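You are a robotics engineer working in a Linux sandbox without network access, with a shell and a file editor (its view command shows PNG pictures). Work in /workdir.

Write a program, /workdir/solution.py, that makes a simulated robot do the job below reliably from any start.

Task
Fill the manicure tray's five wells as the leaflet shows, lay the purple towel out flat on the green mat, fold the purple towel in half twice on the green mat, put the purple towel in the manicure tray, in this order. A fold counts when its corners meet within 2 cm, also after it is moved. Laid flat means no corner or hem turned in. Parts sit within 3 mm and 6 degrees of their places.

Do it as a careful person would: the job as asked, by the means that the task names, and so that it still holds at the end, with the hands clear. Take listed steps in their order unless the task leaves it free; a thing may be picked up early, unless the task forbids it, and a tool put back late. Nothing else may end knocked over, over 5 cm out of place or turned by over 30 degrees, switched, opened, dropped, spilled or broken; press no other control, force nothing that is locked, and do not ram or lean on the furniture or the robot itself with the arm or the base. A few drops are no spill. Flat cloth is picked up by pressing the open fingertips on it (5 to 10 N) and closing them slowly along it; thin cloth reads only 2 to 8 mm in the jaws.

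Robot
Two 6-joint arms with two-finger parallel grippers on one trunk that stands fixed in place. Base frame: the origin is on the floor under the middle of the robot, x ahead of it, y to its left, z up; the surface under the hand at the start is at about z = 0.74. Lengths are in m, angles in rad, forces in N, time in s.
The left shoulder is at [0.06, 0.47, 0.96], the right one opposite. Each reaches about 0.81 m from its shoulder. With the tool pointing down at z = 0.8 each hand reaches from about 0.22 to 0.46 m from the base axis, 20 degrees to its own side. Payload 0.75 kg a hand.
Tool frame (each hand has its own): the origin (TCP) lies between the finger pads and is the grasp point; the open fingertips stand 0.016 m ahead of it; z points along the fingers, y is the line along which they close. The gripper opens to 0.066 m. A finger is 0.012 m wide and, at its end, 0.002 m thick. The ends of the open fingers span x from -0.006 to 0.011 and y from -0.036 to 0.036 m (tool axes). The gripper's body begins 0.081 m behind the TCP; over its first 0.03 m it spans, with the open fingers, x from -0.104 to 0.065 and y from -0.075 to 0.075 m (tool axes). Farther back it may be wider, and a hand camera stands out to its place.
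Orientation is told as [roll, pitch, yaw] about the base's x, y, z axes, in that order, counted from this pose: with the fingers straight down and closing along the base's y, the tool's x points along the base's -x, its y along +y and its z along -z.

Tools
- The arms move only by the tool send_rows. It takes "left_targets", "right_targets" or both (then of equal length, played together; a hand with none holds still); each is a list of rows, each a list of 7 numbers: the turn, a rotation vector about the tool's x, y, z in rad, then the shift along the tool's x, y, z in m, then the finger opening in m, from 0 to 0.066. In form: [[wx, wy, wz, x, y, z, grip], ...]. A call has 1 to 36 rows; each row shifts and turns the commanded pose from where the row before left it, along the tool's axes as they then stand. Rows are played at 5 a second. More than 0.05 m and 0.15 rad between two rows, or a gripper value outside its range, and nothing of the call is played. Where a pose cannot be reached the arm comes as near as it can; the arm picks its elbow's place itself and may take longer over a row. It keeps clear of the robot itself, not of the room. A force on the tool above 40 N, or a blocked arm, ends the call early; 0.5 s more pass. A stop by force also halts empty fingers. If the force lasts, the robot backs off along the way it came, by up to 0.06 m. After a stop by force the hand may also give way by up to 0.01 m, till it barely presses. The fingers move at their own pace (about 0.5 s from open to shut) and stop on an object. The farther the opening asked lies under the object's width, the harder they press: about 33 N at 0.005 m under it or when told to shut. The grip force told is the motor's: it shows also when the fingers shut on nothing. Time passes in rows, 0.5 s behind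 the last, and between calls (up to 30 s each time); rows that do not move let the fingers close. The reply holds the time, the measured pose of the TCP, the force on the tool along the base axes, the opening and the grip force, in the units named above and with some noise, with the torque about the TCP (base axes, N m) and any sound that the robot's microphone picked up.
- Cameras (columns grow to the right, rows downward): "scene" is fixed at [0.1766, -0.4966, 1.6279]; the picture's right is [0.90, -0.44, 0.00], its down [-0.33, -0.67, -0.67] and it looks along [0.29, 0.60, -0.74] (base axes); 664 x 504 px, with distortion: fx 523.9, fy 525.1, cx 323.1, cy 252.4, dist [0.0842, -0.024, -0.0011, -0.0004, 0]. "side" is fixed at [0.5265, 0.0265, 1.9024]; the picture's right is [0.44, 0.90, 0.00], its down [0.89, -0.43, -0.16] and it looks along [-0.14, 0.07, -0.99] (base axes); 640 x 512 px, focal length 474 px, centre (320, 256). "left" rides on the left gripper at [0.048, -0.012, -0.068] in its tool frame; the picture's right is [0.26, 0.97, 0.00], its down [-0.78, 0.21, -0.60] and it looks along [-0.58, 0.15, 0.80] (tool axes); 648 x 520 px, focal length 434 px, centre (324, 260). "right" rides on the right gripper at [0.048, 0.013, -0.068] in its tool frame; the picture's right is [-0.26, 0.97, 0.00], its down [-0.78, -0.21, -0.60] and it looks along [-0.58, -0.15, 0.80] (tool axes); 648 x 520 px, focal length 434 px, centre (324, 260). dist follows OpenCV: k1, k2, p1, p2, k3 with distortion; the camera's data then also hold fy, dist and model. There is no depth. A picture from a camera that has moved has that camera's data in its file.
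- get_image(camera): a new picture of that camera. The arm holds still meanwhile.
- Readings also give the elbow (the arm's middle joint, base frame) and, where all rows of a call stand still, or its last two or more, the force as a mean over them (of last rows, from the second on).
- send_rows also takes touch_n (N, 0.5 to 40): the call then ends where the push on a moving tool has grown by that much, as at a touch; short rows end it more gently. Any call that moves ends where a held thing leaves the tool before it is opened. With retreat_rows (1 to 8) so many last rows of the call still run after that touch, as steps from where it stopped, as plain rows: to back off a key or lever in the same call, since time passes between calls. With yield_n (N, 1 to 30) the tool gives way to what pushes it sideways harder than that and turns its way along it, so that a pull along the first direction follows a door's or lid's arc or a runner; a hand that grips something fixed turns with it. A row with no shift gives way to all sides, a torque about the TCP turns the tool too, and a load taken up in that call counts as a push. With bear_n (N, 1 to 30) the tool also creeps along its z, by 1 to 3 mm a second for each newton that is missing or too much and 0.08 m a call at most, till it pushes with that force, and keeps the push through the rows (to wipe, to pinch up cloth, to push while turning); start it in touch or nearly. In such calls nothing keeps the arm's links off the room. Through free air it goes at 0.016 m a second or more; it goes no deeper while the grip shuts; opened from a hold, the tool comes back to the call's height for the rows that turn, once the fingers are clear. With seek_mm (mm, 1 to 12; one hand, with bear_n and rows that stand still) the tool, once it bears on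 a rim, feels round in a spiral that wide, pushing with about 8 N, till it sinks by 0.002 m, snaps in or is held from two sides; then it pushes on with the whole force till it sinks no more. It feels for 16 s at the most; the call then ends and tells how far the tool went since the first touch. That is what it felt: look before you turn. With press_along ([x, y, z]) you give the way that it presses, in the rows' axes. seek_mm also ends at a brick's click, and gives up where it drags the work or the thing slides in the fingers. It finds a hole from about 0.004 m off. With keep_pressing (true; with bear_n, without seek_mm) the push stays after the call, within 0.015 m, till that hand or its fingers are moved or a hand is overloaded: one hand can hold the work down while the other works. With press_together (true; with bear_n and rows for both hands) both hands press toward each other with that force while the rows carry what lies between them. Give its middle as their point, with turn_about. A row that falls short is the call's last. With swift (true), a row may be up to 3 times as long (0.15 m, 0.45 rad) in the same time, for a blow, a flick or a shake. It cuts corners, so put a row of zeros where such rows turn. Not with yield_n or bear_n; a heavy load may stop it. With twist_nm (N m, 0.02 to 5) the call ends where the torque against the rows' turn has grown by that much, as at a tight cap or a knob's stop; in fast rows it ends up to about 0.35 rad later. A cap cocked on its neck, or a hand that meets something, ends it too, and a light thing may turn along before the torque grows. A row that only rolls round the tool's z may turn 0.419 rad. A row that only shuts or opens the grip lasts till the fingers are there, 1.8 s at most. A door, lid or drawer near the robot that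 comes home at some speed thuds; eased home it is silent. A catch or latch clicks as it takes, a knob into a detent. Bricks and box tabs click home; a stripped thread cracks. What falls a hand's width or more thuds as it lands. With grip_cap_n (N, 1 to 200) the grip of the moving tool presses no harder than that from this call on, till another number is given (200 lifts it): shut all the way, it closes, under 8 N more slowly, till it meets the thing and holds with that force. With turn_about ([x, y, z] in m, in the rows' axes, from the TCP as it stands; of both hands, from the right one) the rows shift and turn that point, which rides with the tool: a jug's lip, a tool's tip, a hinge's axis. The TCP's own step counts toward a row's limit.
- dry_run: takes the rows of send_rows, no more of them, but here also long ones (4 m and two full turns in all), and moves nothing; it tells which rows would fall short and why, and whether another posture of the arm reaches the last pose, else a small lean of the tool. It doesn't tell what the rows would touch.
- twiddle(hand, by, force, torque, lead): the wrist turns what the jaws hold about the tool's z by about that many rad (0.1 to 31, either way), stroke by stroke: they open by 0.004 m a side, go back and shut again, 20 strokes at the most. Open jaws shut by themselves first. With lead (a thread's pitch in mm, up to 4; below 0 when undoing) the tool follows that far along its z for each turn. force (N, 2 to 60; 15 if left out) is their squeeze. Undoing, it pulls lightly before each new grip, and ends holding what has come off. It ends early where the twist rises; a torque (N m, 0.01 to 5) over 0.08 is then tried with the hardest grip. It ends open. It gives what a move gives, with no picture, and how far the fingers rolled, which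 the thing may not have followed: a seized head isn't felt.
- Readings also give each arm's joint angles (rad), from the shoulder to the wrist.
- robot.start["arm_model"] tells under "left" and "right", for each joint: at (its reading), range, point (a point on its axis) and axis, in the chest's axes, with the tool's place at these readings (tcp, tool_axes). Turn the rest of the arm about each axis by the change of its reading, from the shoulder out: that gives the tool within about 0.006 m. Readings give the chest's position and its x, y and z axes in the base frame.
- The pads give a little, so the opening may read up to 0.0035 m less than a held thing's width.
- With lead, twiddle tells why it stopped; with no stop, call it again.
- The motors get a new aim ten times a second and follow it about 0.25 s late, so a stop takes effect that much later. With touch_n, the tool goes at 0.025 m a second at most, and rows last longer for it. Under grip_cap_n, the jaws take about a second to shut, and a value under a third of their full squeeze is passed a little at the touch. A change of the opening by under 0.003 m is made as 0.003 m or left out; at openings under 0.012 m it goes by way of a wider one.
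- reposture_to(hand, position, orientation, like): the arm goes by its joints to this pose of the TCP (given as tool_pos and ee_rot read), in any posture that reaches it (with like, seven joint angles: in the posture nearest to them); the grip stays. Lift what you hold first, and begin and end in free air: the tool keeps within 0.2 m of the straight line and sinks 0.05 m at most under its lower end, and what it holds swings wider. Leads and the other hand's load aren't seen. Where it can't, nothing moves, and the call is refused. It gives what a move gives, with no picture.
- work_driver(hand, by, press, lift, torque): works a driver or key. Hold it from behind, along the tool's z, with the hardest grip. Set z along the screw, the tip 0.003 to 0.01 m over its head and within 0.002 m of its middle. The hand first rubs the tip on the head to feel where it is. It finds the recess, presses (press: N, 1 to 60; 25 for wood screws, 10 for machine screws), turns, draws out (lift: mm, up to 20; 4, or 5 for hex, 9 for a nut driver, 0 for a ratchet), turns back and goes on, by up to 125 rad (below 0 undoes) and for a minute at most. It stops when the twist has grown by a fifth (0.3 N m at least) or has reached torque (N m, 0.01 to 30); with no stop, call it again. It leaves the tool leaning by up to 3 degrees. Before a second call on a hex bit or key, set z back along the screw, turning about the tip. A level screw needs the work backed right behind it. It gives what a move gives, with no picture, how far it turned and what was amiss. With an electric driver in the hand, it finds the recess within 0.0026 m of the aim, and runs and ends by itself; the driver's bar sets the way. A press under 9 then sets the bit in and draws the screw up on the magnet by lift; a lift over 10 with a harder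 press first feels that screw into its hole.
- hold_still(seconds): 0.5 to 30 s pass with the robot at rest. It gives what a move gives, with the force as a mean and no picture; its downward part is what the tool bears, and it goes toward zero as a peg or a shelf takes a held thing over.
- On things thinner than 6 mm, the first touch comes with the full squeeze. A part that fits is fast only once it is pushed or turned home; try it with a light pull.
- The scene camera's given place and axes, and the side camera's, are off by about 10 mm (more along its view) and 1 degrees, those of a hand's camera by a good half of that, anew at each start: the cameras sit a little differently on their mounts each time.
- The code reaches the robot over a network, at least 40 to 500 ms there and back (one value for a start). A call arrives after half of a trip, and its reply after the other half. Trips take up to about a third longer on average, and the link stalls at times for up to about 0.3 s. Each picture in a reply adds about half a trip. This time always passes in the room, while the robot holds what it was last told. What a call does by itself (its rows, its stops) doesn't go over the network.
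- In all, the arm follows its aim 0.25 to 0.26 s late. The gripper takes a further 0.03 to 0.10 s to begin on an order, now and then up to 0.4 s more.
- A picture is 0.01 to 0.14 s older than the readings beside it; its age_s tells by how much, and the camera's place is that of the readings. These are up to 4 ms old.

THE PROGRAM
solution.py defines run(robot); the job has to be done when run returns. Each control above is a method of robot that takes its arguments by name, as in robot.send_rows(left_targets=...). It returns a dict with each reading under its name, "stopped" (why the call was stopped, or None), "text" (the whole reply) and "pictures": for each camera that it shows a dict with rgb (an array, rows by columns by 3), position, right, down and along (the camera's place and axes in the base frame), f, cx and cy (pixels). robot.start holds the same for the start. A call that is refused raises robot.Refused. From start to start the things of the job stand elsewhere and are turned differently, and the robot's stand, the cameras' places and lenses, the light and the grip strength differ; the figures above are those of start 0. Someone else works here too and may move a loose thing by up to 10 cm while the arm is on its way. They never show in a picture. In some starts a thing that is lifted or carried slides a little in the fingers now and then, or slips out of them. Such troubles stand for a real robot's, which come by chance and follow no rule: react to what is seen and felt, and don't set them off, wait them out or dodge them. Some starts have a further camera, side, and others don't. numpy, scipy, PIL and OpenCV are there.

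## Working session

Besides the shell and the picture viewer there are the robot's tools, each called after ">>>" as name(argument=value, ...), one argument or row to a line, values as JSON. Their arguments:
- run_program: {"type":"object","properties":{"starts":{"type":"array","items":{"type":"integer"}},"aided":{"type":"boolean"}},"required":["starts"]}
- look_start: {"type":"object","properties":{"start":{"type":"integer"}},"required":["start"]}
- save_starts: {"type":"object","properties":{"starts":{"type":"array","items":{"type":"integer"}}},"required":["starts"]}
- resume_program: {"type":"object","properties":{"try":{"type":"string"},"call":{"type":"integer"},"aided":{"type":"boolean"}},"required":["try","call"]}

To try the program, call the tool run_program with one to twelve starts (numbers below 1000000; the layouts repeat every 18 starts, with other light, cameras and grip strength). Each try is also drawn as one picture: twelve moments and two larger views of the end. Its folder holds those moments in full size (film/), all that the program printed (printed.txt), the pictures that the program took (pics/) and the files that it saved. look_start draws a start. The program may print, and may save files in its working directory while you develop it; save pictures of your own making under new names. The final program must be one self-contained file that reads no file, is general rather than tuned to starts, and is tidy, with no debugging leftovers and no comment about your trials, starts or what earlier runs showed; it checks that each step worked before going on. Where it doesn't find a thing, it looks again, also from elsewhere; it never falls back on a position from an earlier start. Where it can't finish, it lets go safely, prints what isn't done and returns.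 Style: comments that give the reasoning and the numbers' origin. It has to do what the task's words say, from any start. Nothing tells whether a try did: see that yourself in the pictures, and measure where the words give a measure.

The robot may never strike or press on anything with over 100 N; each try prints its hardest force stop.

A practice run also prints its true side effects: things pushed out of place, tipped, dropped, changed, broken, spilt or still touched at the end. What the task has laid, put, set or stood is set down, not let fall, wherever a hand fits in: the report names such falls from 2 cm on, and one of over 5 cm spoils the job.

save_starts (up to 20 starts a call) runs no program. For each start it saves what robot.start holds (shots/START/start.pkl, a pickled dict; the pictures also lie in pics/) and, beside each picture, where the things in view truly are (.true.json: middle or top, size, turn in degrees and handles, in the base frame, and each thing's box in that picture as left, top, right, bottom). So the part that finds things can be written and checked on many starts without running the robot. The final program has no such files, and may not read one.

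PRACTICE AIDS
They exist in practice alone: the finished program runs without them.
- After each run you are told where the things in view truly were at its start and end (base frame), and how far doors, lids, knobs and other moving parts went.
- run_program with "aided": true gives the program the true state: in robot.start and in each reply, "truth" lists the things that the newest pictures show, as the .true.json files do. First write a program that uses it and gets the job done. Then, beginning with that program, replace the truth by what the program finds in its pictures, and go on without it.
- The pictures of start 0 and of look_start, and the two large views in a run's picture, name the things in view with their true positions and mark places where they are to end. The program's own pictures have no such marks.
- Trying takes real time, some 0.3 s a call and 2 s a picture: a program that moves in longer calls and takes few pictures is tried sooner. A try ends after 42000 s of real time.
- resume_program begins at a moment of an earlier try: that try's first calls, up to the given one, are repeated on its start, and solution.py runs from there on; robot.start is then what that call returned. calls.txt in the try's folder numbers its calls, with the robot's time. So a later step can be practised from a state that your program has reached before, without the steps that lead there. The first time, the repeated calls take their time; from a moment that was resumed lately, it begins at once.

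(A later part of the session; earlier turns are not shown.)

```bash
cd /workdir && cat src/d_rig.py src/f_bench.py
```

```text
# ======================================================================================
# Moving the arms
# ======================================================================================

OTHER = {"left": "right", "right": "left"}


class Setback(Exception):
    """A step went wrong in a way that a fresh look and a new attempt may mend."""


class Failure(Exception):
    """The job cannot be finished."""


def box_points(low, high, spacing):
    """Points that cover the surface of a box."""
    axes = [np.linspace(a, b, max(2, int(round((b - a) / spacing)) + 1)) for a, b in zip(low, high)]
    points = np.stack(np.meshgrid(*axes), axis=-1).reshape(-1, 3)
    return points[np.any((points == low) | (points == high), axis=1)]


def finger_points():
    points = []
    for z in (0.016, 0.010, 0.003, -0.005, -0.014, -0.024, -0.034, -0.045, -0.057, -0.07):
        x0, x1, y0, y1 = (np.interp(-z, -FINGER[:, 0], FINGER[:, i]) for i in range(1, 5))
        points += [[x, y, z] for x in np.linspace(x0, x1, 2 + int((x1 - x0) / 0.011)) for y in (y0, y1)]
    return np.array(points)


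# The rigid parts of a hand in its tool frame, measured in the other hand's pictures:
# rail, motor and wrist, the bracket on one side, the camera on the other.
HAND_BOXES = (((-0.025, -0.075, -0.105), (0.025, 0.075, -0.081)), ((-0.035, -0.035, -0.235), (0.035, 0.035, -0.105)),
              ((-0.106, -0.028, -0.148), (-0.05, 0.028, -0.103)), ((0.04, -0.025, -0.092), (0.066, 0.025, -0.068)))
HAND_POINTS = np.vstack([box_points(low, high, 0.024) for low, high in HAND_BOXES])
FINGER_POINTS = finger_points()


def jaw_points(width):
    one = FINGER_POINTS + [0, width / 2, 0]
    return np.vstack([one, one * [1, -1, 1]])


def arm_points(side, tool):
    """Points on the hand, without its fingers, and on the forearm's underside and flanks."""
    q = joints_for(side, tool)
    elbow = SHOULDER[side] + turn_z(MIRROR[side] * q[0]) @ turn([0, q[1], 0]) @ UPPER_ARM
    spine = np.linspace(tool.outer([0, 0, -HAND]), elbow, 10)[:7]
    flank = 0.04 * at_height(left_of(outward(side, elbow)), 0.0)
    return np.vstack([tool.outer(HAND_POINTS), spine - 0.035 * UP, spine + flank, spine - flank])


def box_distance(points, low, high):
    beyond = np.maximum(np.asarray(low) - points, points - np.asarray(high))
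    return norm(np.maximum(beyond, 0)) + np.minimum(beyond.max(axis=-1), 0)


class Rig:
    """The robot, driven by true tool poses in the table's frame."""

    def __init__(self, robot):
        self.robot, self.reply = robot, robot.start
        self.cal = Calibration(robot.start)
        self.fixed_cameras = [name for name in robot.start["pictures"] if name not in SHOULDER]
        self.command = {side: read_pose(self.reply, side) for side in SHOULDER}   # rows count from this
        self.aim = dict(self.command)                          # where each tool is meant to be
        self.trim = {side: np.zeros(6) for side in SHOULDER}   # extra command that overcomes friction
        self.grip = {side: OPEN for side in SHOULDER}
        self.adrift = set()                                    # arms whose command is only guessed
        self.gains = {}

    # ---- sensing ----

    def tool(self, side):
        return self.cal.true_tool(side, read_pose(self.reply, side), read_joints(self.reply, side))

    def width(self, side):
        return self.reply[side + "_width"]

    def look(self, camera, picture=None):
        picture = picture or self.robot.get_image(camera=camera)["pictures"][camera]
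        view = View(camera, picture, self.gains.get(camera))
        self.gains[camera] = view.gains
        if camera in SHOULDER:
            view.joints = read_joints(self.reply, camera)
            self.hide_fingers(view, self.width(camera))
        view.pose, view.tray = self.cal.camera_pose(view), self.cal.frame("tray")
        for side in SHOULDER.keys() - {camera}:
            self._hide_arm(view, side)
        return view

    def hide_fingers(self, view, width):
        for sign in (-1, 1):
            for i in range(4):
                corners = view.project(finger_corners(FINGER[i:i + 2], width, sign), self.cal.mount[view.camera])
                view.hidden |= grown(hull_mask(view.shape, corners), 3 if i == 0 else 8)

    def _hide_arm(self, view, side):
        tool = self.tool(side)
        joints = joint_frames(side, read_joints(self.reply, side))[0]
        cube = box_points([-0.045] * 3, [0.045] * 3, 1)
        solids = [tool.outer(box_points(low, high, 1)) for low, high in HAND_BOXES]
        solids += [tool.outer(finger_corners(FINGER, self.width(side), sign)) for sign in (-1, 1)]
        solids += [np.vstack([cube + joints[i], cube + joints[i + 1]]) for i in (1, 2)]
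        mask = np.zeros(view.shape, bool)
        for solid in solids:
            if view.pose.inner(solid)[:, 2].min() > 0.03:
                mask |= hull_mask(view.shape, view.project(solid))
        view.hidden |= grown(mask, 3)

    # ---- moving ----

    def follow(self, paths, step=0.03, grips=None, rest=0, **options):
        """Take one or both tools through their lists of poses, in step with each other.

        `step` is the most metres per row, `grips` the openings to reach evenly on the way,
        and `rest` the number of still rows at the end.
        """
        for side in paths:
            if read_joints(self.reply, side)[2] < 0.2:   # the elbow is bent the wrong way
                self.adrift.add(side)
                self.refresh_command(side)
        lines = {side: [self.command[side]] + [
            within_reach(side, self.cal.reading_for(side, pose).nudged(self.trim[side])) for pose in path]
            for side, path in paths.items()}
        # Rows that each leg needs; a row may turn by 0.15 rad at the most.
        legs = np.max([[max(norm(b.p - a.p) / step, norm(a.twist_to(b)[:3]) / min(0.14, 8 * step), 1e-6)
                        for a, b in zip(line, line[1:])] for line in lines.values()], axis=0)
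        stops = np.r_[0, np.cumsum(legs)]
        count = int(np.ceil(stops[-1]))
        progress = np.interp(np.linspace(0, stops[-1], count + 1), stops, np.arange(len(stops)))
        rows = {}
        for side, line in lines.items():
            poses = [line[int(s)].blend(line[min(int(s) + 1, len(line) - 1)], s % 1) for s in progress]
            poses[1:-1] = [drawn_in(side, pose) for pose in poses[1:-1]]
            openings = np.interp(progress[1:], [0, len(line) - 1], [self.grip[side], {**self.grip, **(grips or {})}[side]])
            moves = [a.inv() @ b for a, b in zip(poses, poses[1:])]
            rows[side] = [[*turn_of(move.R), *move.p, opening] for move, opening in zip(moves, openings)]
            rows[side] += [[0.0] * 6 + [openings[-1]]] * rest
            self.command[side], self.aim[side] = line[-1], paths[side][-1]
        self._play(rows, options)

    def set_jaws(self, openings, **options):
        """Run each named hand's jaws through its list of openings; the arms hold still."""
        self._play({side: [[0.0] * 6 + [opening] for opening in series] for side, series in openings.items()}, options)

    def _play(self, rows, options):
        for first in range(0, len(next(iter(rows.values()))), 36):   # a call takes 36 rows at the most
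            targets = {side + "_targets": np.array(part[first:first + 36], float).tolist() for side, part in rows.items()}
            self.reply = self.robot.send_rows(**targets, **options)
            self.grip.update({side: targets[side + "_targets"][-1][6] for side in rows})
            short = [key for key in self.reply if "out of reach" in key]
            if self.reply["stopped"] or short:
                for side in rows:
                    self.command[side], self.aim[side] = read_pose(self.reply, side), self.tool(side)
                    self.trim[side][:] = 0
                    self.adrift.add(side)
                if self.reply["stopped"]:
                    raise Setback(f"the move was stopped: {self.reply['stopped']}")

    def move(self, side, pose, step=0.03, **options):
        self.follow({side: [pose]}, step, **options)

    def refresh_command(self, side):
        """After a stop, make the commanded pose known again by naming it outright."""
        if side in self.adrift:
            self.adrift.discard(side)
            pose = within_reach(side, self.command[side])
            try:
                self.reply = self.robot.reposture_to(
                    hand=side, position=pose.p.tolist(), like=np.insert(joints_for(side, pose), 2, 0.0).tolist(),
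                    orientation=Rotation.from_matrix(pose.R @ DOWN_POSE).as_euler("xyz").tolist())
                self.command[side] = pose
            except self.robot.Refused:
                pass   # the guess is good to a centimetre, which the trim makes up for

    def miss(self, side):
        """The twist from where the tool is to where it is meant to be."""
        return self.tool(side).twist_to(self.aim[side])

    def retrim(self, side, gain=0.85):
        """Lean the command against the soft joints' lag, for the moves that follow."""
        limit = np.r_[[0.06] * 3, [0.025] * 3]
        self.trim[side] = np.clip(self.trim[side] + gain * self.miss(side), -limit, limit)

    def creep(self, goals, shares, step=0.02):
        """Go straight to the goals in stages, and trim after each.

        Friction holds a joint back by the same amount as long as it keeps its direction,
        so what one stage measures is right for the next.
        """
        starts = dict(self.aim)
        for share in shares:
            self.follow({side: [starts[side].blend(goal, share)] for side, goal in goals.items()}, step)
            for side in goals:
                self.retrim(side)


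# ======================================================================================
# The workplace: what stands where, and how a hand gets about in it
# ======================================================================================

TRAVEL_Z = TABLE_Z + 0.22   # a carried bottle clears a standing one at this height of the TCP

# The bench's fixed surroundings in the mat's frame, measured in the scene camera's pictures.
WALL_Y = 0.575              # the wall on the left
TABLE_FRONT = -0.225        # the table's front edge
BOARDS = ((0.19, -0.26, 0.26), (0.135, -1.1, -0.48))   # leaflet stands: front foot x, y from, y to
BOARD_SLOPE, BOARD_HEIGHT = 0.6, 0.27                  # they lean back by 0.6 rad
OTHER_KIT = ((-0.15, -1.1, 0.0), (0.15, -0.565, 0.05))  # someone else's work, to the right
PLINTH = ((-0.3, -0.7, 0.0), (0.18, 0.7, 0.845))       # the robot's own, in the base frame


class Bench:
    """What is known of the things on the table, and the moves that keep clear of them."""

    def __init__(self, rig):
        self.rig, self.cal = rig, rig.cal
        self.places = {}     # part -> pose of its foot, for the parts that stand or lie about
        self.loads = {}      # side -> (part, its pose in the tool's frame)
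        self.heap = None     # search tree of points in the towel, as long as that is only in the way

    @property
    def mat(self):
        return self.cal.frame("mat")

    @property
    def tray(self):
        return self.cal.frame("tray")

    def ground(self, xy):
        """The points of the table, the mat or the tray that lie at these places."""
        points = at_height(xy, TABLE_Z)
        for landmark, size in LANDMARKS.items():
            local = self.cal.frame(landmark).inner(points)[..., :2]
            points[..., 2] = np.where(np.all(np.abs(local) < size[:2] / 2, axis=-1), TABLE_Z + size[2], points[..., 2])
        sunken = box_distance(self.tray.inner(points)[..., :2], *COMPARTMENT) < 0
        points[..., 2] = np.where(sunken, TABLE_Z + TRAY_FLOOR, points[..., 2])
        return points

    # ---- clearance ----

    def gap(self, points, ignore=(), ground=True):
        """The least distance from these points to anything known."""
        local = self.mat.inner(points)
        gaps = [WALL_Y - local[:, 1], box_distance(local, *OTHER_KIT), box_distance(points, *PLINTH)]
        for foot, y_from, y_to in BOARDS:
            front = (foot - local[:, 0]) * np.cos(BOARD_SLOPE) + local[:, 2] * np.sin(BOARD_SLOPE)
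            gaps.append(np.max([front, y_from - local[:, 1], local[:, 1] - y_to, local[:, 2] - BOARD_HEIGHT], axis=0))
        if ground:
            gaps.append(points[:, 2] - MAT_Z)
        if "tray" not in ignore:
            size = LANDMARKS["tray"]
            gaps.append(box_distance(self.tray.inner(points), size * [-0.5, -0.5, 0], size * [0.5, 0.5, 1]))
        gaps += [part.distance(pose.inner(points)) for part, pose in self.places.items() if part not in ignore]
        if self.heap is not None:   # soft, and known only by a hull that is too large
            gaps.append(0.004 + self.heap.query(points, distance_upper_bound=0.04)[0])
        return float(np.min(gaps))

    def room(self, side, tool, width=OPEN, ignore=(), touching=False):
        """The gap round the arm at a pose; with `touching`, the fingertips may be on the ground."""
        body, jaws = arm_points(side, tool), jaw_points(width)
        if side in self.loads and self.loads[side][0] not in ignore:
            part, held = self.loads[side]
            jaws = np.vstack([jaw_points(part.grip_width), held.outer(part.skin)])
        return min(self.gap(body, ignore), self.gap(tool.outer(jaws), ignore, ground=not touching))

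    def apart(self, side, tool, other=None):
        """The gap between this arm at a pose and the other one, where it is or at `other`."""
        other = other or self.rig.aim[OTHER[side]]
        clouds = [np.vstack([arm_points(arm, pose), pose.outer(jaw_points(OPEN))])[::2]
                  for arm, pose in ((side, tool), (OTHER[side], other))]
        return float(cdist(*clouds).min())

    def allows(self, side, tool, spare=0.012):
        return reachable(side, tool, -0.015) and reachable(side, self.cal.reading_for(side, tool), spare)

    # ---- travel ----

    def hub(self, side, yaw=None):
        """A pose in free air in front of the shoulder, where the hand can turn any way."""
        place = SHOULDER[side] + [0.27, MIRROR[side] * 0.10, 0.05]
        return Pose(place, tool_axes(heading(outward(side, place)) if yaw is None else yaw))

    def _swing(self, side, start, end):
        """Poses from start to end with the joints moving evenly, so that none runs into its stop."""
        first, last = joints_for(side, start), joints_for(side, end)
        path = []
        for share in np.linspace(0, 1, 3 + int(np.abs(last - first).max() / 0.2))[1:-1]:
            pose = joint_frames(side, first + share * (last - first))[2]
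            path.append(pose.shifted(UP * max(0.0, min(start.p[2], end.p[2]) - pose.p[2])))
        return path + [end]

    def route(self, side, goal, height=TRAVEL_Z):
        """Up to the travel height, across, and down; by way of the hub where that gives more room."""
        start = self.rig.aim[side]
        up, over = (pose.shifted(UP * max(0.0, height - pose.p[2])) for pose in (start, goal))
        best = None
        for pull in (0.0, 0.3, 0.6, 1.0):
            stops = [up]
            for end in (up, over) if pull else ():
                q, home = joints_for(side, end), joints_for(side, self.hub(side))
                stops.append(joint_frames(side, q + pull * (home - q) * [1, 1, 1, 1, 1, 0])[2])
            path = [pose for a, b in zip(stops, stops[1:] + [over]) for pose in self._swing(side, a, b)]
            room = min(self.room(side, pose) for pose in path[:-1])
            if best is None or room > best[0] + 0.003:
                best = (room, path)
            if room > min(0.03, self.room(side, up), self.room(side, over)) - 0.002:
                break
        return [up] + best[1] + [goal]

    def low_height(self, side, goal):
        """The lowest travel height at which hand and load keep 2 cm from everything, or nearest to that."""
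        def room(height):
            route = self.route(side, goal, height)[1:-1]
            between = [a.blend(b, share) for a, b in zip(route, route[1:]) for share in (0.25, 0.5, 0.75)]
            return min(0.02, *(self.room(side, pose) for pose in route + between))

        best = (-np.inf, None)
        for height in max(self.rig.aim[side].p[2], goal.p[2]) + np.array([0.0, 0.025, 0.05, 0.08, 0.12]):
            best = max(best, (round(room(height), 3), -height))
            if best[0] >= 0.02:
                break
        return -best[1]

    def travel(self, goals, height=TRAVEL_Z, step=0.035, **options):
        routes = {}
        for side, goal in goals.items():
            if side in self.rig.adrift:
                self.rig.move(side, self.route(side, goal, height)[0])
                self.rig.refresh_command(side)
            self.rig.trim[side][:] = 0
            routes[side] = self.route(side, goal, height)
        count = max(len(route) for route in routes.values())
        routes = {side: route + route[-1:] * (count - len(route)) for side, route in routes.items()}
        if len(routes) == 2 and min(self.apart("left", *pair) for pair in zip(routes["left"], routes["right"])) < 0.05:
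            first = max(SHOULDER, key=lambda side: MIRROR[side] * self.rig.aim[side].p[1])   # it is in the other's way
            self.rig.follow({first: routes.pop(first)}, step, **options)
        self.rig.follow(routes, step, **options)

    # ---- looking ----

    def viewpoint(self, side, target, yaw, distance, lean=0.0, other=None):
        """A tool pose that has the target in the gap between the open fingers, or None.

        The hand leans outward by as much more than `lean` as it takes to get there. It keeps
        away from the other hand, if that one's pose is given as `other`.
        """
        window = unit([-0.4, -0.1 * MIRROR[side], 0.9])
        bearing = heading(outward(side, target))
        for extra in np.arange(0, 1.0, 0.07):
            for twist in (0.0, 0.3, -0.3):
                R = tool_axes(yaw + twist, lean + extra, bearing)
                tool = Pose(target - R @ (window * distance + self.cal.told_mount[side].p), R)
                if (tool.p[0] > 0.2 and self.allows(side, tool) and self.room(side, tool) > 0.035
                        and (other is None or self.apart(side, tool, other) > 0.07)):
                    return tool
        return None

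    def fixed_views(self, pictures=None):
        """Pictures of the fixed cameras, leaving out one that is dazzled."""
        views = [self.rig.look(camera, pictures and pictures[camera]) for camera in self.rig.fixed_cameras]
        return [view for view in views if np.median(view.value) < 0.93 and view.paint("green").any()]

    def clutter(self, view):
        """Where the parts are in a view, with a margin."""
        poses = {**self.places, **{part: self.rig.tool(side) @ held for side, (part, held) in self.loads.items()}}
        mask = np.zeros(view.shape, bool)
        for part, pose in poses.items():
            points = pose.outer(part.skin + 0.005 * unit((part.skin - UP * part.height / 2) / [1, 1, 3]))
            if view.pose.inner(points)[:, 2].min() > 0.01:
                mask |= hull_mask(view.shape, view.project(points))
        return grown(mask, 5)

    def mark(self, view, slack=0.02, landmarks=tuple(LANDMARKS)):
        clutter = self.clutter(view)
        for landmark in landmarks:
            mark_landmark(view, landmark, self.cal.frame(landmark), slack, clutter)

    def find_landmarks_roughly(self):
        pictures = self.rig.robot.start["pictures"]
        views = [self.rig.look(side, pictures[side]) for side in SHOULDER] + self.fixed_views(pictures)
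        for yaw in (0.0, 0.8, -0.8, None):
            found = {landmark: search_landmark(views, landmark) for landmark in LANDMARKS}
            if all(place is not None for place in found.values()):
                for landmark, place in found.items():
                    self.cal.put(landmark, place)
                return
            if yaw is not None:
                self.rig.follow({side: [self.hub(side, yaw * MIRROR[side])] for side in SHOULDER}, rest=1)
                views += [self.rig.look(side) for side in SHOULDER] + self.fixed_views()
        raise Setback("the mat or the tray is nowhere to be seen")

    def survey(self):
        """Calibrate by showing both hand cameras the landmarks from many sides. Returns the views."""
        self.find_landmarks_roughly()
        half = LANDMARKS["mat"] / 2
        middle, tray = self.mat.p, self.tray.p
        near_left, far_left, near_right, far_right = (self.mat.outer(half * [x, y, 0]) for y in (1, -1) for x in (-1, 1))
        # (target, yaw, distance, lean): the yaws and leans vary so that each wrist joint's error shows.
        tour = {"left": [(tray, 1.1, 0.36, 0), (tray, 0.1, 0.40, 0), (tray, 0.0, 0.36, 0.5), (far_left, -0.6, 0.36, 0.3),
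                         (middle, -1.2, 0.50, 0.2), (tray, -1.3, 0.34, 0.2), (near_left, -2.3, 0.32, 0),
                         (near_left, -0.6, 0.33, 0), (near_left, 1.2, 0.36, 0)],
                "right": [(middle, 1.2, 0.48, 0.2), (far_right, 0.6, 0.36, 0.3), (near_right, 2.3, 0.30, 0),
                          (far_right, 2.0, 0.36, 0.3), (near_right, 0.9, 0.42, 0.4), (near_right, 0.3, 0.32, 0),
                          (far_right, -0.7, 0.36, 0.3), (near_right, -1.0, 0.34, 0), (near_right, 1.5, 0.38, 0)]}
        views = []
        for stop in range(len(tour["left"])):
            goals = {side: self.viewpoint(side, *tour[side][stop]) or self.hub(side) for side in SHOULDER}
            self.travel(goals, rest=1)
            views += [self.rig.look(side) for side in SHOULDER]
            if stop in (2, 5):
                views += self.fixed_views()
        for side in SHOULDER:
            own = [view for view in views if view.camera == side]
            self.cal.mount[side] = fit_camera_mount(own, self.cal.told_mount[side])
            for view in own:
                view.hidden[:] = False
                self.rig.hide_fingers(view, OPEN)
        for view in views:
            self.mark(view, 0.08, ["mat"])
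        self.cal.adjust(views, [80, 60, 40, 25, 15, 8, 5, 3], learn=False)
        self.find_tray(views)
        for view in views:
            self.mark(view, 0.05)
        self.cal.adjust(views, [80, 60, 40, 25, 15, 8, 5, 3, 2, 1.5, 1.5])
        return views

    def find_tray(self, views):
        place = search_landmark(views, "tray")
        if place is None:
            raise Setback("the tray is nowhere to be seen")
        self.cal.put("tray", turn_wells_forward(views, place))

    def register(self, views):
        """Refine the poses of fresh views by the landmarks' edges. Tells whether the tray is where it was."""
        votes = [tray_votes(view, self.tray, self.clutter(view)) for view in views]
        in_place = sum(np.sum(~vote) for vote in votes) < 30 + 0.08 * sum(map(len, votes))
        for view in views:
            self.mark(view, landmarks=LANDMARKS if in_place else ["mat"])
        self.cal.loosen("tray", [0.001, 0.001, 0.004])   # it is light, and a part going in may nudge it
        self.cal.adjust(views, [12, 6, 3, 2, 1.5])
        return in_place

    def sweep(self):
        """Registered pictures of the whole workplace from several sides; follows the tray if it has moved."""
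        views = []
        for spot_left, spot_right, yaw in (((0.1, 0.42), (-0.05, -0.05), 0.5), ((-0.12, 0.45), (-0.1, -0.35), -0.4),
                                           ((-0.08, 0.15), (0.0, -0.35), 1.2), ((0.05, 0.42), (-0.1, -0.3), 0.1)):
            self.travel({side: self.viewpoint(side, self.mat.outer([*spot, 0]), yaw * MIRROR[side], 0.4) or self.hub(side)
                         for side, spot in (("left", spot_left), ("right", spot_right)) if side not in self.loads}, rest=1)
            views += [self.rig.look(side) for side in SHOULDER if side not in self.loads]
        views += self.fixed_views()
        if not self.register(views):
            self.find_tray(views)
            for view in views:
                self.mark(view, 0.05)
                view.tray = self.tray
            self.cal.adjust(views, [40, 25, 15, 8, 5, 3, 2, 1.5])
        return views

    def find_heap(self, views):
        """Note where the towel is: in the places that look purple from all sides."""
        spots = Grid(*WORK_AREA, 0.01).xy.reshape(-1, 2)
        masks = [ndimage.binary_fill_holes(view.paint("purple")) for view in views]
        inside = []
        for z in TABLE_Z + np.arange(0.005, 0.1, 0.01):
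            spots = spots[painted_share(views, masks, at_height(spots, z), 3) > 0.85]
            inside += list(at_height(spots, z))
        self.heap = cKDTree(inside) if inside else None
```

```bash
cd /workdir && cat exp/dbg.py exp/e9.py exp/e12.py; cat mk.sh res.sh f2.sh; cat exp/wedge.py exp/w1.py
```

```text
# ---- development only ----
import pickle, time, traceback
np.set_printoptions(precision=1, suppress=True, linewidth=200)
LOG=[]; TRUTH={}; T0=time.time()
def T_up(r):
    for t in r.get('truth') or []: TRUTH[t['name']+('T' if 'top' in t else '')]=t
class Spy:
    def __init__(s,robot): s._r=robot; s.start=robot.start; s.Refused=robot.Refused; s.n=0; s.t=0; T_up(robot.start)
    def __getattr__(s,name):
        def f(**kw):
            s.n+=1; r=getattr(s._r,name)(**kw); T_up(r); s.t=r.get('t',s.t)
            if name=='get_image': s.pic=r['pictures'][kw['camera']]
            ex={k:r[k] for k in r if k not in s.start and 'allow' not in k and 'mean' not in k and k not in('taken','truth','stops so far')}
            if ex or r['stopped']: note('!!',name,r['stopped'],ex)
            return r
        return f
SPY=None
import builtins
NOTES=[]
def note(*a): NOTES.append(' '.join(map(str,(f'[{SPY.n} {SPY.t:.0f}s v{len(LOG)}]',)+a)))
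def print(*a,**k): note('##',*a)
_look=Rig.look
def look(self,camera,picture=None):
    v=_look(self,camera,picture); p=dict(picture or SPY.pic)
    p['rgb']=cv2.imencode('.png',p['rgb'])[1]
    v.idx=len(LOG); e=dict(n=SPY.n,cam=camera,pic=p,truth=dict(TRUTH),x=self.cal.x.copy(),slot=self.cal.slot,tools={k:(self.tool(k).p,self.tool(k).R,self.width(k)) for k in SHOULDER})
    LOG.append(e); v.entry=e; LIVE.add(v)
    return v
import weakref
LIVE=weakref.WeakSet()
cv2.setNumThreads(1)
View.__del__=lambda v:hasattr(v,"entry") and freeze(v)
def freeze(v): v.entry.update(pose=(v.pose.p,v.pose.R),gains=v.gains,hidden=np.packbits(v.hidden),joints=v.joints)
Rig.look=look
def dump():
    for v in LIVE: freeze(v)
    pickle.dump(LOG,open('log.pkl','wb'))
def spied(f):
    def run(robot):
        global SPY
        SPY=Spy(robot)
        try: f(SPY)
        except Exception: note(traceback.format_exc()[-900:]);builtins.print(traceback.format_exc()[-200:])
        dump(); note('end real',round(time.time()-T0),'cpu',round(time.process_time()),'MB',__import__('resource').getrusage(0).ru_maxrss//1000);open('notes.txt','w').write('\n'.join(NOTES)+'\n');builtins.print(NOTES[-1])
    return run
NM=dict(zip(PARTS,['remover bottle','nail buffer block','cuticle cream jar','red polish bottle','pink polish bottle']))
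def true_pose(b,part):
    if NM[part] not in TRUTH: return None
    W=b.mat@Pose(at_height(TRUTH['green matT']['top'],.74),np.eye(3)).inv();t=TRUTH[NM[part]]
    return W@Pose(t['centre'],turn_z(np.radians(t['yaw']-90))),t['tilt']
def vs_truth(b,part,pose):
    t=true_pose(b,part)
    if t is None: return ''
    return 'err',(pose.outer(UP*part.height/2)-t[0].p)*1000,'yaw %.0f'%np.degrees(wrap(heading(pose.R[:,0])-heading(t[0].R[:,0]),np.pi/2 if part.square else 2*np.pi)),'tilt %.0f/%s'%(np.degrees(np.arccos(min(1,pose.R[2,2]))),t[1])
def hook(cls,name,after=None,before=None):
    f=getattr(cls,name)
    def g(self,*a,**k):
        if before: before(self,*a)
        r=f(self,*a,**k)
        if after: after(self,r,*a)
        return r
    setattr(cls,name,g)
_fp=fit_part;LAST=[0]
def fit_part(views,part,guesses,modes):
    pose,c=_fp(views,part,guesses,modes);LAST[0]=round(float(c),2)
    for v in views: v.entry['fit']=(PARTS.index(part),pose.p,pose.R,c,guesses[0].p,guesses[0].R,np.array(modes))
    return pose,c
hook(Filling,'locate',lambda s,r,p:note('locate',p.name,r.p*1000,LAST,*vs_truth(s.bench,p,r)))
hook(Filling,'plan',lambda s,r,*a:note('plan',r[0],'lean',LEANS[r[1][1]],r[2].p*1000))
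hook(Filling,'expect',lambda s,r,k,*a:note('expect',LAST,'miss',s.rig.miss(k)*1000))
hook(Filling,'measure_hold',lambda s,r,k,*a:note('hold',LAST,'w %.1f'%(s.rig.width(k)*1000),s.bench.loads[k][1].p*1000,'miss',s.rig.miss(k)*1000,*vs_truth(s.bench,s.bench.loads[k][0],r)))
hook(Filling,'release',before=lambda s,k,p:note('release miss',s.rig.miss(k)*1000,'tray',s.rig.cal.x[s.rig.cal.slot['tray']]*1000))
hook(Bench,'sweep',before=lambda s:note('sweep'))
def _mv(s,r,paths,step=0.03,*a):
    if step<=0.01 and VERB: note('   miss',*[s.miss(k)*1000 for k in paths])
VERB=[1]
hook(Rig,'follow',_mv)
def _tr(s,r,views):
    W=s.mat@Pose(at_height(TRUTH['green matT']['top'],.74),np.eye(3)).inv() if TRUTH else None
    for v in views: v.entry['x']=s.cal.x.copy()
    if W and VERB:
        t=W.inv()@s.tray;tt=TRUTH['manicure tray'];note('   reg',r,'tray err',(t.p-tt['centre'])[:2]*1000,'%.1f'%(np.degrees(heading(t.R[:,0]))-tt['yaw']),tt['centre'])
hook(Bench,'register',_tr)
import os,glob
def _enc(o):
    if isinstance(o,Pose): return ('P',o.p,o.R)
    if isinstance(o,Part): return ('Q',PARTS.index(o))
    if isinstance(o,dict): return ('D',[(_enc(k),_enc(v)) for k,v in o.items()])
    return ('V',o)
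def _dec(o):
    return Pose(o[1],o[2]) if o[0]=='P' else PARTS[o[1]] if o[0]=='Q' else {_dec(k):_dec(v) for k,v in o[1]} if o[0]=='D' else o[1]
def ckpt(b,tag,**extra):
    g=b.rig
    d=dict(tag=tag,t=SPY.t,q=np.r_[g.reply['left_joint angles'],g.reply['right_joint angles']],cal=_enc(vars(g.cal)),places=_enc(b.places),extra=_enc(extra),truth=dict(TRUTH),reply={k:v for k,v in g.reply.items() if k!='pictures'},
           rig=_enc({k:v for k,v in vars(g).items() if k not in('robot','reply','cal')}))
    pickle.dump(d,open(f'ckpt_{SPY.n}.pkl','wb'));note('CKPT',tag)
def restore(robot):
    s=robot.start;best=None
    C=[pickle.load(open(f,'rb')) for f in glob.glob('/workdir/runs/*/ckpt_*.pkl')] if not EMB else pickle.loads(__import__('base64').b64decode(EMB))
    q=np.r_[s['left_joint angles'],s['right_joint angles']] if 'left_joint angles' in s else None
    d=min(C,key=lambda d:abs(d['t']-s['t'])*.01+(0 if q is None else norm(d['q']-q)))
    note('restored',d['tag'],d['t'],s['t'],None if q is None else norm(d['q']-q))
    g=Rig.__new__(Rig);vars(g).update(_dec(d['rig']));g.robot=robot;g.reply=d['reply'];g.cal=Calibration.__new__(Calibration);vars(g.cal).update(_dec(d['cal']))
    b=Bench(g);b.places=_dec(d['places']);TRUTH.update({**d['truth'],**TRUTH})
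    return b,d['tag'],_dec(d['extra'])
EMB=None
def tw():
    t=TRUTH.get('purple towel')
    return '' if not t else ' '.join(','.join('%d'%round(x*1000-(740 if i==2 else 0)) for i,x in enumerate(c)) for c in t['own_corners'])+' open %s top %d'%(t['lies_open'],t['top_z']*1000-740)
SPYPICS=[1]
def _spy(s,tag,sides):
    if SPYPICS:
        for k in sides: s.rig.look(k)
    note('  ',tag,*['%s w%.1f f%.0f miss%s F%s'%(k[0],s.rig.width(k)*1000,s.rig.reply[k+'_finger_force'],s.rig.miss(k)[3:]*1000,s.rig.reply[k+'_contact_force']) for k in sides],tw())
Hands.spy=_spy
def _fpr(s,r,views,*a):
    for v in views: v.entry['pts']=[(at_height(s.outline[::2],MAT_Z+.002),(0,255,255))]
    note('footprint %.4f'%s.area,*['%d,%d:%d'%(*(c[0]*1000),np.degrees(c[2])) for c in s.corners()[:7]],'|',tw())
hook(Footprint,'__init__',_fpr)
hook(Towel,'hang',lambda s,r,k:note('hang',k,'L %.3f'%r,'nip',s.rig.tool(k).outer(NIP)*1000-[0,0,740],tw()))
hook(Towel,'free_hem',lambda s,r,f:note('free_hem',r and ({k:p.wide.p*1000 for k,p in r[0].items()},r[1:])))
hook(Towel,'lies_flat',lambda s,r,f:note('flat?',r,*(f.quad()*1000),cdist(f.quad(),f.outline).min(1)*1000))
hook(Towel,'inspect',lambda s,r,c,z:(note('inspect',{k:v[0]*1000 for k,v in c.items()},tw()),[v.entry.update(insp=(c[k],z)) for k in r for v in r[k]]))
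for _n in ('fold_lengthwise','fold_across','even_out','stow'):
    hook(Towel,_n,before=lambda s,q,_n=_n:(note('quad',*(q*1000)),ckpt(s.bench,_n,q=q)))
hook(Towel,'open_out',before=lambda s,f:ckpt(s.bench,'open_out',at=f.middle))
hook(Towel,'spread',before=lambda s,*a:ckpt(s.bench,'spread',at=s.last_seen))
def _spy(s,tag,sides):
    if tag in SPYPICS:
        for k in sides: s.rig.look(k)
    note('  ',tag,*['%s w%.1f nip%s miss%s'%(k[0],s.rig.width(k)*1000,(s.rig.tool(k).outer(NIP)*1000-[0,0,740]).round().astype(int),(s.rig.miss(k)[3:]*1000).round().astype(int)) for k in sides],tw() if tag in SPYPICS else '')
Hands.spy=_spy
SPYPICS=['up','laid','high','draped']

def truthc(b):
    W=b.mat@Pose(at_height(TRUTH['green matT']['top'],.74),np.eye(3)).inv()
    return W.outer(np.array(TRUTH['purple towel']['own_corners']))
ORDER=[None]
def result(t,tag,q=None):
    if 'purple towel' not in TRUTH: return
    C=truthc(t.bench)*1000
    if tag=='fold1':
        F=ORDER[0]; o=np.argsort(F[:,1]); r,l=o[:2],o[2:]
        r=r[np.argsort(-F[r,0])]; l=l[np.argsort(F[l,0])]; ORDER.append(np.r_[r,l]); TRUTH['order']=ORDER[-1]
    C=C[TRUTH['order']]
    if tag=='stow':
        c,w=t.berth(np.array([.15,.2])); ax=t.bench.tray.R[:2,:2].T; ax=ax*np.sign(ax@w)[:,None]; q=[c]
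    else: ax=np.array(axes_of(q))
    D=(C[:,:2]-np.array(q[0])*1000)@ax.T
    f=lambda v:','.join('%d'%round(x) for x in v)
    note('RESULT',tag,'A',f(D[0]-D[1]),'B',f(D[3]-D[2]),*(['B-A',f((D[2]+D[3]-D[0]-D[1])/2),'SPREAD %.0f'%cdist(D,D).max()] if tag!='fold1' else []),'|',*[f(np.r_[d,c[2]-740]) for d,c in zip(D,C)],'|',*[f((p-q[0])@ax.T*1000) for p in q[1:]],'turn %.0f'%np.degrees(heading(ax[0])))
hook(Towel,'fold_lengthwise',lambda s,r,q:result(s,'fold1',r),lambda s,q:TRUTH and ORDER.__setitem__(0,truthc(s.bench)))
hook(Towel,'fold_across',lambda s,r,q:(result(s,'fold2',r),note('A seen at',(s.a_end-r[0])*1000,'was',(q[0]-r[0])*1000)))
hook(Towel,'stow',lambda s,r,q:result(s,'stow'))
hook(Towel,'even_out',lambda s,r,q:result(s,'even',r))
ATTEMPTS=2
@spied
def run(robot):
    VERB.clear()
    if robot.start['t']<1:
        rig=Rig(robot);b=Bench(rig);f=Filling(b);f.find_parts(b.survey(),PARTS);f.run()
        t=Towel(b)
        for n in range(2):
            globals()['ASIDE']=(.028,.042)[(n+int(robot.start['left_tool_pos'][0]*1e4))%2];note('RESULT aside',ASIDE)
            t.run()
            for p in PARTS: note('final',p.name,*vs_truth(b,p,f.well(p)))
        return
    b,tag,ex=restore(robot);t=Towel(b)
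    S=['fold_lengthwise','fold_across','even_out','stow']
    if tag in S:
        q=ex['q']
        for n in S[S.index(tag):]: q=getattr(t,n)(q)
        return
    t.last_seen=np.array(TRUTH['purple towel']['centre']);t.run()
SPYPICS=[]
def fold(self, corners, aside, path, deep=.005):
    hands, side, b = self.hands, "left", self.bench
    away, along = axes_of(corners)
    hands.pinch({side: hands.pinch_plan(side, corners[3] + aside * away, -along, 2, 0.1, deeper=deep)})
    inset = (aside - 0.007) * away + (.039+deep) * along
    end = corners[0] + inset
    L = norm(end - hands.nip(side)[:2]);note('L',L)
    post=np.array([corners[1][0]+.03,corners[0][1]-.17,MAT_Z+.2])
    b.travel({'right':hands.pose_at('right',post,1.9,.75*towards(1.9))})
    for x,y,z,lean,tws in path:
        hands.carry({side: [at_height(end + x * away + y*L * along, MAT_Z + z)]},{side: heading(-along) - tws}, {side: lean * along}, step=0.014)
        self.rig.look('right');note('high',x,y,z,tw())
    hands.settle({side: at_height(end, MAT_Z + 0.024)})
    hands.let_go({side: -along})
    self.rig.look('right')
    result(self,'fold2',corners)
@spied
def run(robot):
    VERB.clear()
    b,tag,ex=restore(robot);t=Towel(b)
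    fold(t,ex['q'],.068,[(0,.93,.055,.4,0),(0,.8,.075,.8,0),(0,.6,.10,.8,0),(0,.45,.135,.6,0),(0,.33,.165,.4,0),(0,.17,.13,.2,0),(0,.06,.08,0,0),(0,.015,.045,0,0)])
SPYPICS=[]
#!/bin/sh
cd /workdir; cat src/*.py exp/dbg.py exp/$1.py > solution.py; python3 -c "exec(open('solution.py').read())"; date
#!/bin/sh
# res.sh n : result lines of the n newest runs
cd /workdir; for d in $(ls runs | tail -$1); do echo $d; grep "RESULT\|Error\|Setback\|##$2" runs/$d/notes.txt | cut -c1-190; done
#!/bin/sh
cd /workdir; d=$(ls runs | tail -1); date; grep "up \|high\|laid\|RESULT\|Error\|!!" runs/$d/notes.txt | cut -c1-200; C=1 python3 show.py 4 0.6 $(echo $d | sed s/start//) $*
from dev import *
G={};exec(lib(),G);globals().update({k:v for k,v in G.items() if k[:2]!='__'})
import sys
np.set_printoptions(precision=1,suppress=True,linewidth=200)
if not os.path.exists('insp.pkl') or os.environ.get('NEW'):
    D=[]
    for run in sorted(os.listdir('runs')):
        if run<'043' or not os.path.exists(f'runs/{run}/log.pkl'): continue
        L=pickle.load(open(f'runs/{run}/log.pkl','rb'));gr={}
        for i,e in enumerate(L):
            if 'insp' in e and e['truth']: e['i']=i;gr.setdefault(tuple(e['insp'][0][0]),[]).append(e)
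        D+=[(run,g) for g in gr.values()]
    pickle.dump(D,open('insp.pkl','wb'))
D=pickle.load(open('insp.pkl','rb'))
def mk(e):
    p=dict(e['pic']);p['rgb']=cv2.imdecode(p['rgb'],1)
    v=View(e['cam'],p,e['gains']);v.pose=Pose(*e['pose']);v.hidden=np.unpackbits(e['hidden'])[:v.shape[0]*v.shape[1]].reshape(v.shape)>0;v.e=e;v.bgr=p['rgb'][:,:,::-1]
    return v
def truth(e):
    x=e['x'][e['slot']['mat']];W=Pose([x[0],x[1],.74],turn_z(x[2]))@Pose(at_height(e['truth']['green matT']['top'],.74),np.eye(3)).inv()
    return W.outer(np.array(e['truth']['purple towel']['own_corners']))
def wedge_map(view, patch, z):
    pixels = view.project(at_height(patch, z))
    image = np.log(sample(view.rgb, pixels) + 0.02).astype(np.float32)
    cloth = grown(sample(view.paint('purple').view(np.uint8), pixels)>.5,3)
    size=image.shape[1::-1]
    ends=[]
    for quarter in (0, 90):
        best=np.zeros(image.shape[:2],np.float32)
        for angle in quarter+np.arange(-24,25,6):
            M=cv2.getRotationMatrix2D((size[0]/2,size[1]/2),float(angle),1)
            im=cv2.warpAffine(image,M,size,borderMode=cv2.BORDER_REPLICATE)
            im=cv2.blur(im,(9,1))
            g=ndimage.gaussian_filter1d(im,1,axis=0,order=1)-ndimage.gaussian_filter1d(im,3,axis=0,order=1)
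            g=ndimage.maximum_filter1d(np.abs(g).max(axis=2),3,axis=0)
            s=np.clip((g-LO)/(HI-LO),0,1)
            k=np.zeros(65);k[32+4:32+30]=1/26;k[32-16:32-6]=-1/10*BACK
            r=ndimage.correlate1d(s,k,axis=1).astype(np.float32)
            best=np.maximum(best,cv2.warpAffine(r,M,size,flags=cv2.WARP_INVERSE_MAP|cv2.INTER_LINEAR))
        ends.append(best)
    return np.minimum(*ends)*cloth,image,view.shows(pixels)
LO,HI,BACK=.006,.018,1
ims=[];lab=[]
for n in map(int,os.environ['N'].split()):
    run,g=D[n];(c,w),z=g[0]['insp'];C=truth(g[-1]);a=towards(heading(w)-.9);s=np.arange(-.04,.06,.0005)
    patch=c+s[:,None,None]*a+s[None,:,None]*left_of(a)
    for e in g:
        v=mk(e);m,im,_=wedge_map(v,patch,z)
        im=(np.clip(np.exp(im)[...,::-1],0,1)**.7*255).astype(np.uint8).copy();mm=cv2.applyColorMap((m*255).astype(np.uint8),cv2.COLORMAP_JET)
        q=v.on_level(v.project(C),z)[:,:2]-c;q=np.c_[q@left_of(a),q@a]/.0005+80
        ims+=[cv2.resize(dots(x,q,(0,255,0),1),None,fx=1.5,fy=1.5) for x in(im,mm)];lab+=[f'{n} {run[:3]}_{run[9:]} {e["i"]}','']
mont(ims,6,'v/m.png',1,lab)
```

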